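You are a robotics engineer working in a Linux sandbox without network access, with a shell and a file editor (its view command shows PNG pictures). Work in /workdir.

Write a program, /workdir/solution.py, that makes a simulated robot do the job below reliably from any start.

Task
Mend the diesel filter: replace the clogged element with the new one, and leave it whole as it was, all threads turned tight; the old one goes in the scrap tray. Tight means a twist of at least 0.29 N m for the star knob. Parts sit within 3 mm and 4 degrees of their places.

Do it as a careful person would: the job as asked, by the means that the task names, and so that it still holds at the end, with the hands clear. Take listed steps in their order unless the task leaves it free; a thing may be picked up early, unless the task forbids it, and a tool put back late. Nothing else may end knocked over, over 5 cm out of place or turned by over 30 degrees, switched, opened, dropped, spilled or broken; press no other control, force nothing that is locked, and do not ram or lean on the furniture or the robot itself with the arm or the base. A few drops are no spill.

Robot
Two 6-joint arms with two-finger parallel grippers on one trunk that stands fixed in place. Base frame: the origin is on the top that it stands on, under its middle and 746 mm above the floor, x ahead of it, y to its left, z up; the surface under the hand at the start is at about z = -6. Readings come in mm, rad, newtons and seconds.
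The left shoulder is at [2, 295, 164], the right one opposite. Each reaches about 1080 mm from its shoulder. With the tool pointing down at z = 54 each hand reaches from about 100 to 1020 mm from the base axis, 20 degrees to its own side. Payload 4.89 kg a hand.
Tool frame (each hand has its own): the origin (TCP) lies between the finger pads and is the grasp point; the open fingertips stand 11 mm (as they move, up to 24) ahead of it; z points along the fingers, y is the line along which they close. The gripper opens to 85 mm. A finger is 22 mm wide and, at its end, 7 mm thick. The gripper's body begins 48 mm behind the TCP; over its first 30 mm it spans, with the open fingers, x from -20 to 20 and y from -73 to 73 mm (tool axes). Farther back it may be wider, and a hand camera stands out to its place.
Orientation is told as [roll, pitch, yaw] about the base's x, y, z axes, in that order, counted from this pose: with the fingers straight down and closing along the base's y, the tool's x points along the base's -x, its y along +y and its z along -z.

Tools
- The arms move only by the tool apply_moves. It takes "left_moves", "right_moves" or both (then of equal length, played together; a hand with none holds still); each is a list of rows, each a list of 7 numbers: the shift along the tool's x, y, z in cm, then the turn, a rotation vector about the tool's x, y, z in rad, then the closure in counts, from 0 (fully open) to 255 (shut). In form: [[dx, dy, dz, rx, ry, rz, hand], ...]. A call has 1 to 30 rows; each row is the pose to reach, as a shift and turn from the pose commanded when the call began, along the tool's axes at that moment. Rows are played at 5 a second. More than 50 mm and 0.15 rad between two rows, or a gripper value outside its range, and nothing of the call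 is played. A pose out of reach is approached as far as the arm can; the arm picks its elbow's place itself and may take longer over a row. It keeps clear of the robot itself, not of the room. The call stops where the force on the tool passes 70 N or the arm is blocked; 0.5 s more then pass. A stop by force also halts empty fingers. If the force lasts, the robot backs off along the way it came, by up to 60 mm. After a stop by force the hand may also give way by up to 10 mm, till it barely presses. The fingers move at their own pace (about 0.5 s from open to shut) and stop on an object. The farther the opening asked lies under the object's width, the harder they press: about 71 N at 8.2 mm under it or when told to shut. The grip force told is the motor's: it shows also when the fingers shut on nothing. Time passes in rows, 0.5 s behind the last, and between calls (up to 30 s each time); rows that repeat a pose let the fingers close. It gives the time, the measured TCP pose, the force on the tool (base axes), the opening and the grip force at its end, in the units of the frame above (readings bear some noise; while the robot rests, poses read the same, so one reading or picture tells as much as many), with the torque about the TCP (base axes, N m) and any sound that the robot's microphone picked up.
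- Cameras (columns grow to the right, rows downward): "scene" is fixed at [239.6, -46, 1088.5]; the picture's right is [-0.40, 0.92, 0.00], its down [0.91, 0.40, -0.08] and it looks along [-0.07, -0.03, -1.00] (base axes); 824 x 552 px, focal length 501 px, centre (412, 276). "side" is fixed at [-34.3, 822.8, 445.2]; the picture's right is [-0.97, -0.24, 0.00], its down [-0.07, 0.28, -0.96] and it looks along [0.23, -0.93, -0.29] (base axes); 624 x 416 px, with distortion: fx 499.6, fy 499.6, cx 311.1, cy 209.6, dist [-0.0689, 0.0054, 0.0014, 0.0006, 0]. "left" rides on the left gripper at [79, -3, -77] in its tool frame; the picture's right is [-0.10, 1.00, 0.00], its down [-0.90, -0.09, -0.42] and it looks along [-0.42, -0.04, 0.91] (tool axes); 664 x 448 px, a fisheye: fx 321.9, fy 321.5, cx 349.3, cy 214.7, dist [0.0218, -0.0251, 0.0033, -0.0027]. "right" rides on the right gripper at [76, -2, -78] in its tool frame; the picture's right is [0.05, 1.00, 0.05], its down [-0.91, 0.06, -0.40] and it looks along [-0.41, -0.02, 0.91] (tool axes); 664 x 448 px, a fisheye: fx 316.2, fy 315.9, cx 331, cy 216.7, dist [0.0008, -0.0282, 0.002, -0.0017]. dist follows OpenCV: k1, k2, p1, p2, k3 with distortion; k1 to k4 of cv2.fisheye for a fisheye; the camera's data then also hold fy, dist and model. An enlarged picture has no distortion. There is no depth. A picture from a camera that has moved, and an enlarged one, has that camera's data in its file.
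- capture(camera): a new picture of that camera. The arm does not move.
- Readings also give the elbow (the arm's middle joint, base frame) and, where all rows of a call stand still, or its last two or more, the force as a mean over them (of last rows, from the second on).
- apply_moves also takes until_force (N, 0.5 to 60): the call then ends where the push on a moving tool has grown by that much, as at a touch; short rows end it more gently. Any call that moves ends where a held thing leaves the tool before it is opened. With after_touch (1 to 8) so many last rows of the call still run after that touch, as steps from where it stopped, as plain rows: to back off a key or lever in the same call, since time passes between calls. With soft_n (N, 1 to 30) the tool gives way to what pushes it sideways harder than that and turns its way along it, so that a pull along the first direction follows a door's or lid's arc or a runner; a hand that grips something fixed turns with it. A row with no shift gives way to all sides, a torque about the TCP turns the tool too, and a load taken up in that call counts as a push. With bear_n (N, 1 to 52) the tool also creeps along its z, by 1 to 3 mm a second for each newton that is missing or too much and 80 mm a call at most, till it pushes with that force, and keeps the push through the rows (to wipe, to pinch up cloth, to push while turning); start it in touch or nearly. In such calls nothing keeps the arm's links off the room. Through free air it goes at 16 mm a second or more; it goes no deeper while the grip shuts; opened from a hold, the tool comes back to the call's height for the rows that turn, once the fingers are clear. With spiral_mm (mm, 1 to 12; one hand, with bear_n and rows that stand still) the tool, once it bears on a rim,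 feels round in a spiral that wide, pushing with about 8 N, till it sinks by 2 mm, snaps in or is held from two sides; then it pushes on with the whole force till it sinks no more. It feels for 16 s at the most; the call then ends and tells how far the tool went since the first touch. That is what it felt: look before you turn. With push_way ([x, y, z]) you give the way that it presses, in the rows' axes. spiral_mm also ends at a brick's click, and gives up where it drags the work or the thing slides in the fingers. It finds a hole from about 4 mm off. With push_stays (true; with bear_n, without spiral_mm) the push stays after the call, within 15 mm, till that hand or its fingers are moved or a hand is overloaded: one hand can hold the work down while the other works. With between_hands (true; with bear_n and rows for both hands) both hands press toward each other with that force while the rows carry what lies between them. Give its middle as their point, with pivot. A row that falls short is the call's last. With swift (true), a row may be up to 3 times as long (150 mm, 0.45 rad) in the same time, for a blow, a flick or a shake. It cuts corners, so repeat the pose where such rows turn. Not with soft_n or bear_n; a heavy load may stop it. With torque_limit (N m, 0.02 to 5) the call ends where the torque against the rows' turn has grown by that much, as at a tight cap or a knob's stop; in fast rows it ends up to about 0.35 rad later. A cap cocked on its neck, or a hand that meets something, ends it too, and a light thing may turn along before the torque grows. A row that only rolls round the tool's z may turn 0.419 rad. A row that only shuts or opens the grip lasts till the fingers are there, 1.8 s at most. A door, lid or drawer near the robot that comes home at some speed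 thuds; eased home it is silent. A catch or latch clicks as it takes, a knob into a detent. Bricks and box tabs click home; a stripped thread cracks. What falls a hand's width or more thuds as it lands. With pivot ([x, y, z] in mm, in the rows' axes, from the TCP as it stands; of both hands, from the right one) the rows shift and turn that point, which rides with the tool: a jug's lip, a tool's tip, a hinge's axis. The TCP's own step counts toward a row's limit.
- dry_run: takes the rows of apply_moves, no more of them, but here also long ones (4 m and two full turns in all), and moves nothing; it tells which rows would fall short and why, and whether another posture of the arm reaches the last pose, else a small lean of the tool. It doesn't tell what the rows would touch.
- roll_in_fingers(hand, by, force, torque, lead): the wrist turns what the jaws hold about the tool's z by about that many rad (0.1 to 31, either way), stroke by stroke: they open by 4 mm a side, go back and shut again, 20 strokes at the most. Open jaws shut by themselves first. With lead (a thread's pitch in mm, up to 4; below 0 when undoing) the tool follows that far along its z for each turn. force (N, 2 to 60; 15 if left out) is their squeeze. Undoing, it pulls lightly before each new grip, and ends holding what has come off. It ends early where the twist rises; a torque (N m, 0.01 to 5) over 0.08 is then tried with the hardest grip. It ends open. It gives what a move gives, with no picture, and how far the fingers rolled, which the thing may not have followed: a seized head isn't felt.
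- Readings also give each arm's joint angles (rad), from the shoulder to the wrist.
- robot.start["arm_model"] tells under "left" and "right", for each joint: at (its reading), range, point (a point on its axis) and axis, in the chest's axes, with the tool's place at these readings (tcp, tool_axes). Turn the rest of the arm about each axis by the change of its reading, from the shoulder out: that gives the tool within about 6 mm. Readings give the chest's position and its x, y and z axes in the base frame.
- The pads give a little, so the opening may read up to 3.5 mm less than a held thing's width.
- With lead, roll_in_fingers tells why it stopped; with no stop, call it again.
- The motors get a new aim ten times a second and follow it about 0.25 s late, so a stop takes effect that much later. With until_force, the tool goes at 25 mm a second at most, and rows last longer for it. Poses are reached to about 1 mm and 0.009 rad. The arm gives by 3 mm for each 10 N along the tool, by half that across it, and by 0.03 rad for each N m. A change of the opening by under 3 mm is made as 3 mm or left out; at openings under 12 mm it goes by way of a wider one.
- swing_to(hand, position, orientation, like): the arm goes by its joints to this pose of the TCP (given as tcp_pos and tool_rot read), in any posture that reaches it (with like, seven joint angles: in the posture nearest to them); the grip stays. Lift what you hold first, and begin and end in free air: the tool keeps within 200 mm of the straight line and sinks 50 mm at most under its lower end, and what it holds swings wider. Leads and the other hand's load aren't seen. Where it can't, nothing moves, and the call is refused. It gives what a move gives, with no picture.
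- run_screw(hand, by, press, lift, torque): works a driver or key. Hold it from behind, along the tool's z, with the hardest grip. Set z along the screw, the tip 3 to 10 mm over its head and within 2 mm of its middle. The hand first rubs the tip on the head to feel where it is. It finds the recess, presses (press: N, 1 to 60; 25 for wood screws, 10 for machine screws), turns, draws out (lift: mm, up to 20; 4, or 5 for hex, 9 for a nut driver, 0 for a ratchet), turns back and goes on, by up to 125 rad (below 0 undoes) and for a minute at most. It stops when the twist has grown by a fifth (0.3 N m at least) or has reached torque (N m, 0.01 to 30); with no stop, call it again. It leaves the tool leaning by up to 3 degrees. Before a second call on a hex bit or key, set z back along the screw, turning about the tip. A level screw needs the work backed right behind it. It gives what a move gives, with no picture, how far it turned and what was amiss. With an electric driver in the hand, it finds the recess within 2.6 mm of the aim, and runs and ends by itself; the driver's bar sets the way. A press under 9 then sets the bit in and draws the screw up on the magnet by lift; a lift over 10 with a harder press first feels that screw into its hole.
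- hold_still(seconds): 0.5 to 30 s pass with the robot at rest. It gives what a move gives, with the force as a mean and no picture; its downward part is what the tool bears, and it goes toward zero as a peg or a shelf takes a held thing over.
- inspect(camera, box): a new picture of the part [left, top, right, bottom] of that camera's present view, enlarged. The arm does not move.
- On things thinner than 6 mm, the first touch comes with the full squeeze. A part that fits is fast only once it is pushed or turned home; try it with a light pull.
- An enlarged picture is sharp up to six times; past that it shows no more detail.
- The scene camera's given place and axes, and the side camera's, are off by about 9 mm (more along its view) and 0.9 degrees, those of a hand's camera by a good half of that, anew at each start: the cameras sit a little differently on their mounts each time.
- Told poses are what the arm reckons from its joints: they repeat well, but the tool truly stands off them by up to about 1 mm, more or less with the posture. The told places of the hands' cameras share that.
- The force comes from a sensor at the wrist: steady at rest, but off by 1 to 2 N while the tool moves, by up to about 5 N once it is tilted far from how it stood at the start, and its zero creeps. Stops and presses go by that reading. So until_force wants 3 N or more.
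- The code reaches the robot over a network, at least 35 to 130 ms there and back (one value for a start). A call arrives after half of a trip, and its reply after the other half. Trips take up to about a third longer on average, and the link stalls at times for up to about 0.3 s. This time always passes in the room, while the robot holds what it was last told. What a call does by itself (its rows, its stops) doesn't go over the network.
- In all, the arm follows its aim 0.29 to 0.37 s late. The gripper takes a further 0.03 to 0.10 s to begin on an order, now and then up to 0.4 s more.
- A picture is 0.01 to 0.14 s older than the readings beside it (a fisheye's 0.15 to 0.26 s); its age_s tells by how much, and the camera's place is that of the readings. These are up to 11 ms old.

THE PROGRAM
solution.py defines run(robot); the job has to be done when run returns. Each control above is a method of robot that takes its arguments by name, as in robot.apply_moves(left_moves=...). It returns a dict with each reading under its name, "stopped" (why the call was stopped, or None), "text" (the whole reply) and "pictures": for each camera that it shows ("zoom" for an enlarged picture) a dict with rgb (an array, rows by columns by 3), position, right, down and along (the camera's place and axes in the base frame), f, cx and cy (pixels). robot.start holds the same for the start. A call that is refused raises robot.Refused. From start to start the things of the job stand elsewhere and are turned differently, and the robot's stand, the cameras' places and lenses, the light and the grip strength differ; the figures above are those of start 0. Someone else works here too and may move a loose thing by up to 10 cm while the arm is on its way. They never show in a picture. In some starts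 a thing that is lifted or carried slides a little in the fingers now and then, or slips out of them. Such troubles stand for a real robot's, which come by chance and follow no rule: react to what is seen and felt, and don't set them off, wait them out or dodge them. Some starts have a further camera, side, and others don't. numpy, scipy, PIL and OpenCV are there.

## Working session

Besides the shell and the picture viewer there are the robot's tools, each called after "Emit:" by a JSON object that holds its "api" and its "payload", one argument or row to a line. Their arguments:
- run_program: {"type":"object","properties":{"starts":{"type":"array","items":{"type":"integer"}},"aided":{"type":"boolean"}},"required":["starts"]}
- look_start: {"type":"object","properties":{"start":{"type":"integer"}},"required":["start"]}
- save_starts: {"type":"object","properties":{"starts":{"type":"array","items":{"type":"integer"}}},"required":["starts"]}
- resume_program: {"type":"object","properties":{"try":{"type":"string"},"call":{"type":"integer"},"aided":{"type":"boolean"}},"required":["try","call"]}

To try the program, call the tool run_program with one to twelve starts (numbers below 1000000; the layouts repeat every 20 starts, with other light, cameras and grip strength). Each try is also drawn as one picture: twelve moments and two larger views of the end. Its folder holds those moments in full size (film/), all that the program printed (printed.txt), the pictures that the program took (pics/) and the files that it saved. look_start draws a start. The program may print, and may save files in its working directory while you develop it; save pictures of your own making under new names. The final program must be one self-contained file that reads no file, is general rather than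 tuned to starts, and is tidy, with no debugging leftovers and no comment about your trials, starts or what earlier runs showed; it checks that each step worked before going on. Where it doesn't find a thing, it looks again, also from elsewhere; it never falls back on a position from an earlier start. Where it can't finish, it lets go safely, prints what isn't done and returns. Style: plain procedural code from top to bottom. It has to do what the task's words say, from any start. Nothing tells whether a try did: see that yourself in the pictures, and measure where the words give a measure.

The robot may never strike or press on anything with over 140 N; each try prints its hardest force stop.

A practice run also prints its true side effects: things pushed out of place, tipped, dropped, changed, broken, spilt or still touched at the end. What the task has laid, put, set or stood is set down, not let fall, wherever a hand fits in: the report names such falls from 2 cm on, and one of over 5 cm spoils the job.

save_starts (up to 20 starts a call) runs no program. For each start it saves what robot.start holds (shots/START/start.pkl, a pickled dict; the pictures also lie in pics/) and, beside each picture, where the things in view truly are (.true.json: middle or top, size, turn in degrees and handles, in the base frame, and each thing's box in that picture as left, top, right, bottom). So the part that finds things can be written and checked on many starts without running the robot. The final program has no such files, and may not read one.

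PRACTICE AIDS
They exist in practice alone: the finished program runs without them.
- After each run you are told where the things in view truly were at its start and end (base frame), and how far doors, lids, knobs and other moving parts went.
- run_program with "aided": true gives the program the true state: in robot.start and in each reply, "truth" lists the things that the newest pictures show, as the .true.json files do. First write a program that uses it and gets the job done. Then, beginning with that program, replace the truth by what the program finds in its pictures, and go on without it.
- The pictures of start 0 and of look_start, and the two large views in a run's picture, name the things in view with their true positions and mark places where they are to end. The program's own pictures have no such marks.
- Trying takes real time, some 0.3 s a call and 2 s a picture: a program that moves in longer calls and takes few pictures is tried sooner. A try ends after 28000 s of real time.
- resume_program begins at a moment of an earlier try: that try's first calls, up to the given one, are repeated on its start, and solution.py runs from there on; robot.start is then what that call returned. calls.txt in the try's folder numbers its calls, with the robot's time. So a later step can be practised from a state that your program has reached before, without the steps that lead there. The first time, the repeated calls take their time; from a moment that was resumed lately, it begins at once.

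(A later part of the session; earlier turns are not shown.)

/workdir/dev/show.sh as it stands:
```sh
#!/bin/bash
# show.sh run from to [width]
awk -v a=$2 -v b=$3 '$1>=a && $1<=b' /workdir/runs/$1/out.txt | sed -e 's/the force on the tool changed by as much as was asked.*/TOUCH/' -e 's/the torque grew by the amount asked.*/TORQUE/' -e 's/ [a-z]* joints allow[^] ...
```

Emit:
{"api": "run_program", "payload": {
  "starts": [68,70,71,72,73,74,75,76],
  "aided": true
}}

```text
start 68: the program ran to its end; ended at 646 s after 313 calls; force stops 0; side effects: none; picture: runs/034_start68/film.png
truly, at the start (base frame, mm): diesel filter housing middle [295.0, -77.0, 77.0], turned -115.0 degrees; element middle [251.0, -386.0, 37.0], turned -166.0 degrees; filter cover middle [295.0, -77.0, 112.0], turned -115.0 degrees; star knob middle [295.0, -78.0, 154.0], turned -115.0 degrees; scrap top [257.0, 184.0, -3.0], turned -73.0 degrees; leaflet middle [534.0, 92.0, 131.0], turned -90.0 degrees; fuse chart middle [856.0, -55.0, 136.0], turned 97.0 degrees
truly, at the end (base frame, mm): diesel filter housing middle [301.0, -80.0, 77.0], turned -117.0 degrees; element middle [302.0, -80.0, 72.0], turned -69.0 degrees; filter cover middle [302.0, -80.0, 112.0], turned -118.0 degrees; star knob middle [301.0, -79.0, 154.0], turned 153.0 degrees; clogged element middle [258.0, 184.0, 41.0], turned -136.0 degrees; scrap top [257.0, 184.0, -3.0], turned -73.0 degrees; leaflet middle [534.0, 92.0, 131.0], turned -90.0 degrees; scrap tray middle [257.0, 184.0, 11.0], turned -73.0 degrees
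The knob is turned to 0.55 N m.
The element is replaced and the filter is whole again.
calls 313 cpu 21

start 70: the program ran to its end; ended at 634 s after 340 calls; force stops 0; side effects: none; picture: runs/034_start70/film.png
truly, at the start (base frame, mm): diesel filter housing middle [328.0, 10.0, 79.0], turned -27.0 degrees; element middle [398.0, -238.0, 41.0], turned 108.0 degrees; filter cover middle [328.0, 10.0, 112.0], turned -27.0 degrees; star knob middle [329.0, 11.0, 153.0], turned 28.0 degrees; scrap top [327.0, 245.0, 3.0], turned -106.0 degrees; leaflet middle [610.0, -2.0, 124.0], turned -100.0 degrees; diesel element carton middle [616.0, 381.0, 46.0], turned 153.0 degrees; scrap tray middle [327.0, 245.0, 17.0], turned -106.0 degrees
truly, at the end (base frame, mm): diesel filter housing middle [315.0, 24.0, 79.0], turned -29.0 degrees; element middle [315.0, 24.0, 74.0], turned 120.0 degrees; filter cover middle [315.0, 23.0, 112.0], turned -32.0 degrees; star knob middle [316.0, 23.0, 152.0], turned -24.0 degrees; clogged element middle [328.0, 244.0, 45.0], turned 76.0 degrees; scrap top [327.0, 245.0, 3.0], turned -106.0 degrees; leaflet middle [610.0, -2.0, 124.0], turned -100.0 degrees; scrap tray middle [327.0, 245.0, 17.0], turned -106.0 degrees; timing gear middle [123.0, 232.0, 12.0], turned -108.0 degrees
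Trying again: the cover slipped out of the fingers.
Trying again: the cover slipped out of the fingers.
The knob is turned to 0.43 N m.
The element is replaced and the filter is whole again.
calls 340 cpu 24

start 71: the program ran to its end; ended at 695 s after 350 calls; force stops 0; side effects: none; picture: runs/034_start71/film.png
truly, at the start (base frame, mm): diesel filter housing middle [376.0, -68.0, 80.0], turned -94.0 degrees; element middle [233.0, -273.0, 40.0], turned -27.0 degrees; filter cover middle [376.0, -68.0, 115.0], turned -94.0 degrees; star knob middle [376.0, -67.0, 157.0], turned 72.0 degrees; scrap top [331.0, 209.0, 0.0], turned -84.0 degrees; leaflet middle [590.0, -52.0, 139.0], turned -95.0 degrees; diesel element carton middle [619.0, 354.0, 43.0], turned -143.0 degrees; scrap tray middle [331.0, 209.0, 15.0], turned -84.0 degrees
truly, at the end (base frame, mm): diesel filter housing middle [378.0, -73.0, 80.0], turned -95.0 degrees; element middle [378.0, -74.0, 75.0], turned 16.0 degrees; filter cover middle [379.0, -74.0, 115.0], turned -89.0 degrees; star knob middle [377.0, -74.0, 157.0], turned -166.0 degrees; clogged element middle [331.0, 209.0, 44.0], turned -54.0 degrees; scrap top [331.0, 209.0, 0.0], turned -84.0 degrees; leaflet middle [590.0, -52.0, 139.0], turned -95.0 degrees; scrap tray middle [331.0, 209.0, 15.0], turned -84.0 degrees
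Trying again: the cover slipped out of the fingers.
Trying again: the cover slipped out of the fingers.
The knob is turned to 0.83 N m.
The element is replaced and the filter is whole again.
calls 350 cpu 24

start 72: the program ran to its end; ended at 706 s after 358 calls; force stops 0; side effects: none; picture: runs/034_start72/film.png
truly, at the start (base frame, mm): diesel filter housing middle [300.0, -46.0, 75.0], turned -85.0 degrees; element middle [215.0, -325.0, 39.0], turned 144.0 degrees; filter cover middle [300.0, -46.0, 107.0], turned -85.0 degrees; star knob middle [299.0, -47.0, 146.0], turned -121.0 degrees; scrap top [268.0, 254.0, 3.0], turned -78.0 degrees; leaflet middle [529.0, -49.0, 127.0], turned -96.0 degrees; diesel element carton middle [408.0, 430.0, 50.0], turned -158.0 degrees
truly, at the end (base frame, mm): diesel filter housing middle [292.0, -31.0, 75.0], turned -86.0 degrees; element middle [292.0, -31.0, 71.0], turned -129.0 degrees; filter cover middle [292.0, -31.0, 107.0], turned -106.0 degrees; star knob middle [292.0, -30.0, 145.0], turned 128.0 degrees; clogged element middle [269.0, 253.0, 43.0], turned 58.0 degrees; scrap top [268.0, 254.0, 3.0], turned -78.0 degrees; leaflet middle [529.0, -49.0, 127.0], turned -96.0 degrees; scrap tray middle [268.0, 254.0, 18.0], turned -78.0 degrees
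Trying again: the cover slipped out of the fingers.
The knob is turned to 0.46 N m.
The element is replaced and the filter is whole again.
calls 358 cpu 24

start 73: the program ran to its end; ended at 729 s after 361 calls; force stops 0; side effects: none; picture: runs/034_start73/film.png
truly, at the start (base frame, mm): diesel filter housing middle [218.0, -34.0, 75.0], turned -107.0 degrees; element middle [219.0, -264.0, 36.0], turned -7.0 degrees; filter cover middle [218.0, -34.0, 110.0], turned -107.0 degrees; star knob middle [219.0, -33.0, 152.0], turned 82.0 degrees; scrap top [245.0, 253.0, -4.0], turned -77.0 degrees; leaflet middle [473.0, 105.0, 126.0], turned -82.0 degrees; diesel element carton middle [483.0, 408.0, 39.0], turned 145.0 degrees
truly, at the end (base frame, mm): diesel filter housing middle [219.0, -37.0, 75.0], turned -107.0 degrees; element middle [219.0, -37.0, 71.0], turned 47.0 degrees; filter cover middle [219.0, -37.0, 110.0], turned -102.0 degrees; star knob middle [218.0, -36.0, 151.0], turned 110.0 degrees; clogged element middle [245.0, 254.0, 40.0], turned 42.0 degrees; scrap top [245.0, 253.0, -4.0], turned -77.0 degrees; leaflet middle [473.0, 105.0, 126.0], turned -82.0 degrees; scrap tray middle [245.0, 253.0, 10.0], turned -77.0 degrees
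Trying again: the cover slipped out of the fingers.
Trying again: the knob slipped out of the fingers.
Trying again: the knob slipped out of the fingers.
The knob is turned to 0.38 N m.
The element is replaced and the filter is whole again.
calls 361 cpu 24

start 74: the program ran to its end; ended at 649 s after 322 calls; force stops 0; side effects: none; picture: runs/034_start74/film.png
truly, at the start (base frame, mm): diesel filter housing middle [268.0, 12.0, 72.0], turned -145.0 degrees; element middle [240.0, -261.0, 35.0], turned -98.0 degrees; filter cover middle [268.0, 12.0, 105.0], turned -145.0 degrees; star knob middle [267.0, 12.0, 144.0], turned -167.0 degrees; scrap top [285.0, 241.0, -1.0], turned -89.0 degrees; leaflet middle [542.0, -26.0, 136.0], turned -77.0 degrees; diesel element carton middle [436.0, 393.0, 45.0], turned 132.0 degrees
truly, at the end (base frame, mm): diesel filter housing middle [268.0, 16.0, 72.0], turned -145.0 degrees; element middle [269.0, 16.0, 68.0], turned -68.0 degrees; filter cover middle [268.0, 16.0, 105.0], turned -145.0 degrees; star knob middle [268.0, 15.0, 143.0], turned -101.0 degrees; clogged element middle [285.0, 243.0, 40.0], turned -18.0 degrees; scrap top [285.0, 241.0, -1.0], turned -89.0 degrees; leaflet middle [542.0, -26.0, 136.0], turned -77.0 degrees; scrap tray middle [285.0, 241.0, 13.0], turned -89.0 degrees
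The knob is turned to 0.43 N m.
The element is replaced and the filter is whole again.
calls 322 cpu 22

start 75: the program ran to its end; ended at 552 s after 274 calls; force stops 0; side effects: none; picture: runs/034_start75/film.png
truly, at the start (base frame, mm): diesel filter housing middle [300.0, 25.0, 76.0], turned -87.0 degrees; element middle [414.0, -195.0, 37.0], turned 67.0 degrees; filter cover middle [300.0, 25.0, 110.0], turned -87.0 degrees; star knob middle [299.0, 24.0, 152.0], turned -121.0 degrees; scrap top [367.0, 236.0, -2.0], turned -90.0 degrees; diesel element carton middle [542.0, 408.0, 48.0], turned 153.0 degrees; leaflet middle [570.0, 69.0, 135.0], turned -88.0 degrees; scrap tray middle [367.0, 236.0, 11.0], turned -90.0 degrees; terminal spray can middle [880.0, 537.0, 89.0], turned 91.0 degrees
truly, at the end (base frame, mm): diesel filter housing middle [309.0, 26.0, 76.0], turned -90.0 degrees; element middle [309.0, 26.0, 71.0], turned 47.0 degrees; filter cover middle [310.0, 26.0, 110.0], turned -90.0 degrees; star knob middle [308.0, 26.0, 151.0], turned -170.0 degrees; clogged element middle [368.0, 235.0, 41.0], turned -54.0 degrees; scrap top [367.0, 236.0, -2.0], turned -90.0 degrees; leaflet middle [570.0, 69.0, 135.0], turned -88.0 degrees; scrap tray middle [367.0, 236.0, 11.0], turned -90.0 degrees; timing gear middle [84.0, 262.0, 7.0], turned -36.0 degrees
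The knob is turned to 0.44 N m.
The element is replaced and the filter is whole again.
calls 274 cpu 22

start 76: the program ran to its end; ended at 1011 s after 427 calls; force stops 0; side effects: df knob is still touched; picture: runs/034_start76/film.png
truly, at the start (base frame, mm): diesel filter housing middle [308.0, -144.0, 83.0], turned -116.0 degrees; element middle [255.0, -344.0, 43.0], turned -178.0 degrees; filter cover middle [308.0, -144.0, 119.0], turned -116.0 degrees; star knob middle [307.0, -144.0, 162.0], turned 121.0 degrees; scrap top [316.0, 193.0, 3.0], turned -93.0 degrees; leaflet middle [554.0, -71.0, 134.0], turned -101.0 degrees; scrap tray middle [316.0, 193.0, 16.0], turned -93.0 degrees
truly, at the end (base frame, mm): diesel filter housing middle [307.0, -144.0, 83.0], turned -109.0 degrees; element middle [255.0, -344.0, 43.0], turned -178.0 degrees; filter cover middle [308.0, -144.0, 119.0], turned -84.0 degrees; star knob middle [393.0, -33.0, 48.0], turned 0.0 degrees; scrap top [316.0, 193.0, 3.0], turned -93.0 degrees; leaflet middle [554.0, -71.0, 134.0], turned -101.0 degrees; scrap tray middle [316.0, 193.0, 16.0], turned -93.0 degrees; diesel element carton middle [590.0, 317.0, 49.0], turned -136.0 degrees
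Trying again: the knob slipped out of the fingers.
Trying again: there is no bare spot for the knob.
Trying again: there is no bare spot for the knob.
Trying again: there is no bare spot for the knob.
Trying again: there is no bare spot for the knob.
Stopped: there is no bare spot for the knob. Not done: taking off the knob, taking off the cover, scrapping the clogged element, fitting the new element, fitting the cover, fitting the knob, tightening the knob
The hand could not get clear: there is no bare spot for the knob.
calls 427 cpu 49
```

```bash
cd /workdir && n=$(grep -m1 '!!' runs/034_start76/out.txt | awk '{print $1}'); dev/show.sh 034_start76 $((n-2)) $((n+62)) 190 | grep -v "see_knob_on\|= search \|> "
```

```text
 86 167 . 5 {'bear_n': 1} [308.0,-144.6,185.2] [-0.01,-0.007,1.199] F [1.8,0.7,1.2] Tz -0.01 w 41.3 49.3 
 87 168 . 6 {'uf': 4} [307.8,-144.4,191.3] [-0.009,-0.005,1.199] F [0.3,-0.7,-0.3] Tz -0.01 w 41.3 48.5 
 88 170 . 2 {'uf': 10} [307.9,-144.2,213.1] [-0.01,-0.004,1.199] F [-0.5,-0.3,0.9] Tz -0.01 w 36.0 0.0 row 1: the held thing left the tool; the commanded pose is now the measured one
 88 172 !! lift_off Failed('the knob slipped out of the fingers')
 89 172 . 1 [307.8,-144.2,212.9] [-0.01,-0.004,1.199] F [-0.8,-0.3,0.4] Tz 0.0 w 64.1 0.0 
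 90 173 . 2 [307.5,-144.3,221.1] [-0.009,-0.004,1.199] F [-0.4,-0.2,0.4] Tz -0.01 w 64.1 0.1 
 91 174 . 18 [337.0,-184.9,230.5] [0.002,0.0,-0.93] F [-0.4,0.0,0.3] Tz 0.0 w 64.1 0.0 
 92 178 = see_filter ['old element','cover','knob'] True [ 307.82 -144.81 -0.78] err [-0.18 0.19 0.22]
 93 178 . 2 [336.9,-184.8,231.6] [0.002,0.0,-0.939] F [-0.6,-0.2,0.1] Tz 0.0 w 64.1 0.0 
 94 180 = see_filter ['old element','cover','knob'] True [ 307.9 -144.98 -0.78] err [-0.1 0.02 0.22]
 95 180 . 17 [307.7,-144.5,221.0] [0.003,-0.003,-2.936] F [-0.5,-0.3,1.1] Tz -0.01 w 64.1 0.1 
 96 184 . 2 {'uf': 8} [307.6,-144.6,186.0] [0.003,-0.003,-2.934] F [-0.5,-0.2,1.4] Tz 0.01 w 64.1 0.1 
 97 187 . 2 [307.6,-144.6,186.1] [0.003,-0.003,-2.934] F [-0.6,-0.1,1.7] Tz 0.0 w 64.1 0.0 
 98 188 . 1 [307.9,-145.4,187.0] [0.007,0.0,-2.934] F [0.5,-3.1,3.2] Tz 0.0 w 41.3 78.9 
 99 189 . 1 [307.9,-145.4,187.0] [0.007,0.0,-2.934] F [0.8,-2.8,2.5] Tz 0.03 w 41.3 48.7 
100 190 . 4 {'bear_n': 28.0} [307.8,-145.4,186.8] [0.007,0.003,-2.934] F [-2.7,2.1,27.0] Tz 0.04 w 41.3 49.0 
101 192 . 30 {'bear_n': 28.0} [308.2,-144.2,153.5] [0.005,0.0,1.417] F [-1.5,1.9,29.2] Tz -1.38 w 41.5 43.2 
102 199 . 5 {'bear_n': 1} [307.9,-143.8,153.6] [0.005,0.0,1.426] F [1.7,-3.3,1.0] Tz -1.07 w 41.5 42.4 
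103 200 . 5 {'uf': 4} [307.8,-143.4,159.2] [0.007,-0.004,1.468] F [0.1,-0.1,0.7] Tz -0.02 w 41.3 41.4 
104 202 . 3 {'uf': 10} [307.7,-143.0,227.9] [0.007,-0.004,1.468] F [-0.2,0.0,-0.3] Tz -0.01 w 41.5 42.5 
104 206 = free_spot [385. 15. -0.78]
105 206 . 18 [425.0,-13.4,238.8] [0.005,0.005,-0.625] F [-0.5,-0.5,0.1] Tz -0.01 w 41.5 42.4 
106 210 = is_bare True
107 210 . 3 [384.4,14.8,228.5] [0.005,0.005,-0.625] F [-0.2,-0.3,0.1] Tz 0.01 w 41.5 43.0 
108 212 . 5 {'uf': 8} [384.6,15.0,75.8] [0.005,0.005,-0.625] F [0.1,-0.3,0.5] Tz -0.01 w 41.5 42.5 
109 219 = see_held knob False [ 0.08 -0. 31.42] lean [0. 0.4] err [-0.77 -1.86 32.61] 1
110 219 . 2 [384.5,15.0,70.7] [0.005,0.005,-0.625] F [-0.3,0.3,0.8] Tz -0.01 w 41.5 42.2 
111 221 . 2 {'uf': 5} [384.8,14.8,45.6] [0.007,-0.007,-0.625] F [-0.1,-0.1,0.3] Tz 0.0 w 41.5 42.6 
112 223 . 13 {'uf': 5} [385.1,14.6,22.9] [0.007,-0.007,-0.625] F [-0.6,0.0,1.3] Tz -0.01 w 41.5 42.9 
112 226 = lower_onto False gap -7.7
112 226 = free_spot [335. 25. -0.78]
113 226 . 12 [384.7,15.0,228.5] [0.007,-0.007,-0.625] F [-0.1,0.2,-0.2] Tz -0.01 w 41.5 42.3 
114 230 . 2 [374.3,-6.7,238.8] [0.0,-0.002,-0.679] F [0.0,0.1,0.6] Tz -0.01 w 41.5 42.0 
115 231 = is_bare True
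116 231 . 14 [334.7,24.8,228.7] [0.005,-0.003,-2.273] F [-0.4,-0.7,0.3] Tz 0.0 w 41.5 43.0 
117 234 . 5 {'uf': 8} [335.2,25.1,75.7] [0.005,-0.003,-2.273] F [-0.3,0.0,0.6] Tz 0.01 w 41.5 42.9 
118 241 = see_held knob False [ 0.08 -0. 31.42] lean [0. 0.4] err [-1. -1.45 32.71] 1
119 241 . 2 [334.9,25.3,71.0] [0.005,-0.003,-2.273] F [0.1,-0.3,0.3] Tz 0.0 w 41.5 42.7 
120 244 . 2 {'uf': 5} [335.0,25.4,45.5] [0.007,0.004,-2.28] F [-0.3,-0.3,0.3] Tz 0.0 w 41.5 42.1 
121 246 . 13 {'uf': 5} [334.1,25.2,22.5] [0.007,0.004,-2.278] F [-0.5,-0.2,0.5] Tz 0.01 w 41.5 43.1 
121 249 = lower_onto False gap -8.1
121 249 = free_spot [285. 35. -0.78]
122 249 . 12 [333.8,25.3,229.2] [0.007,0.004,-2.278] F [-0.6,-0.2,-0.1] Tz -0.01 w 41.5 42.6 
123 252 . 13 [322.3,1.6,239.1] [-0.002,0.002,-0.735] F [-0.6,0.7,0.4] Tz 0.0 w 41.5 43.0 
124 255 = is_bare True
125 255 . 3 [285.2,34.6,228.7] [0.007,-0.003,-0.734] F [-0.3,-0.5,0.3] Tz 0.0 w 41.5 42.3 
126 257 . 5 {'uf': 8} [285.0,34.7,75.8] [0.005,-0.002,-0.735] F [-0.5,-0.1,0.3] Tz 0.0 w 41.5 42.3 
127 264 = see_held knob False [ 0.08 -0. 31.42] lean [0. 0.4] err [-1.46 -1.71 32.61] 1
128 264 . 2 [285.0,34.6,70.5] [0.005,-0.003,-0.735] F [-0.5,0.3,0.8] Tz 0.01 w 41.5 42.5 
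129 266 . 2 {'uf': 5} [284.8,34.6,45.5] [0.005,-0.002,-0.726] F [0.1,-0.1,0.5] Tz 0.0 w 41.5 42.3 
130 268 . 13 {'uf': 5} [284.8,35.3,22.8] [0.005,-0.002,-0.726] F [0.4,0.4,0.2] Tz 0.0 w 41.5 42.3 
130 272 = lower_onto False gap -7.8
130 272 = free_spot [170. -85. -0.78]
131 272 . 12 [284.7,34.9,229.0] [0.007,-0.002,-0.726] F [-0.1,-0.3,0.3] Tz 0.0 w 41.5 42.3 
132 275 . 7 [192.9,-129.6,238.3] [-0.002,0.002,-1.09] F [-0.4,0.5,0.5] Tz 0.01 w 41.5 42.5 
133 277 = is_bare True
134 277 . 3 [169.7,-84.9,228.7] [0.009,0.0,-0.888] F [-0.1,-0.2,0.1] Tz 0.0 w 43.7 62.8 
135 279 . 5 {'uf': 8} [169.8,-85.1,75.7] [0.009,0.002,-0.888] F [-0.3,-0.1,0.7] Tz -0.01 w 43.7 62.8 
136 286 = see_held knob False [ 0.08 -0. 31.42] lean [0. 0.4] err [-0.5 0.55 32.72] 16
137 286 . 2 [170.2,-85.0,70.4] [0.009,0.0,-0.888] F [-0.7,-0.2,0.2] Tz 0.0 w 43.7 63.1 
138 288 . 2 {'uf': 5} [169.8,-84.8,45.6] [0.009,0.0,-0.888] F [-0.5,-0.4,0.3] Tz 0.01 w 43.7 62.4 
139 290 . 13 {'uf': 5} [169.9,-85.2,22.2] [0.009,0.0,-0.888] F [-0.1,-0.1,0.7] Tz 0.02 w 43.7 62.6 
139 294 = lower_onto False gap -8.4
139 294 = free_spot [ 170. -135. -0.78]
140 294 . 12 [170.0,-84.9,228.5] [0.009,0.002,-0.888] F [-0.6,0.2,0.4] Tz -0.02 w 43.7 63.2 
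141 297 . 4 [191.2,-180.4,238.3] [-0.003,0.0,-1.129] F [-0.3,0.6,0.3] Tz 0.0 w 43.7 62.2 
142 298 = is_bare True
143 298 . 6 [169.9,-134.9,229.2] [0.004,0.0,-0.532] F [0.5,-0.7,0.2] Tz -0.02 w 43.7 62.5 
144 300 . 5 {'uf': 8} [169.9,-135.1,75.2] [0.004,0.0,-0.534] F [-0.1,-0.3,0.7] Tz 0.01 w 43.7 62.3 
145 307 = see_held knob False [ 0.08 -0. 31.42] lean [0. 0.4] err [-0.74 0.37 32.22] 16
146 307 . 2 [170.0,-135.0,71.0] [0.004,0.0,-0.534] F [-0.5,-0.1,0.8] Tz 0.0 w 43.7 62.6 
147 310 . 2 {'uf': 5} [170.1,-135.3,45.7] [0.004,0.0,-0.534] F [-0.6,0.1,0.4] Tz 0.0 w 43.7 61.9 
148 312 . 13 {'uf': 5} [169.7,-135.2,22.8] [0.004,0.0,-0.534] F [-0.1,-0.2,0.8] Tz 0.0 w 43.7 62.6 
148 315 = lower_onto False gap -7.8
148 315 = free_spot [395. -35. -0.78]
149 315 . 12 [169.5,-135.2,228.7] [0.009,0.003,-0.534] F [-0.4,-0.7,0.1] Tz -0.02 w 43.7 63.0 
150 318 . 9 [433.4,-68.0,238.6] [0.004,-0.002,-0.691] F [-0.6,-0.7,0.2] Tz -0.01 w 43.7 62.3 
```

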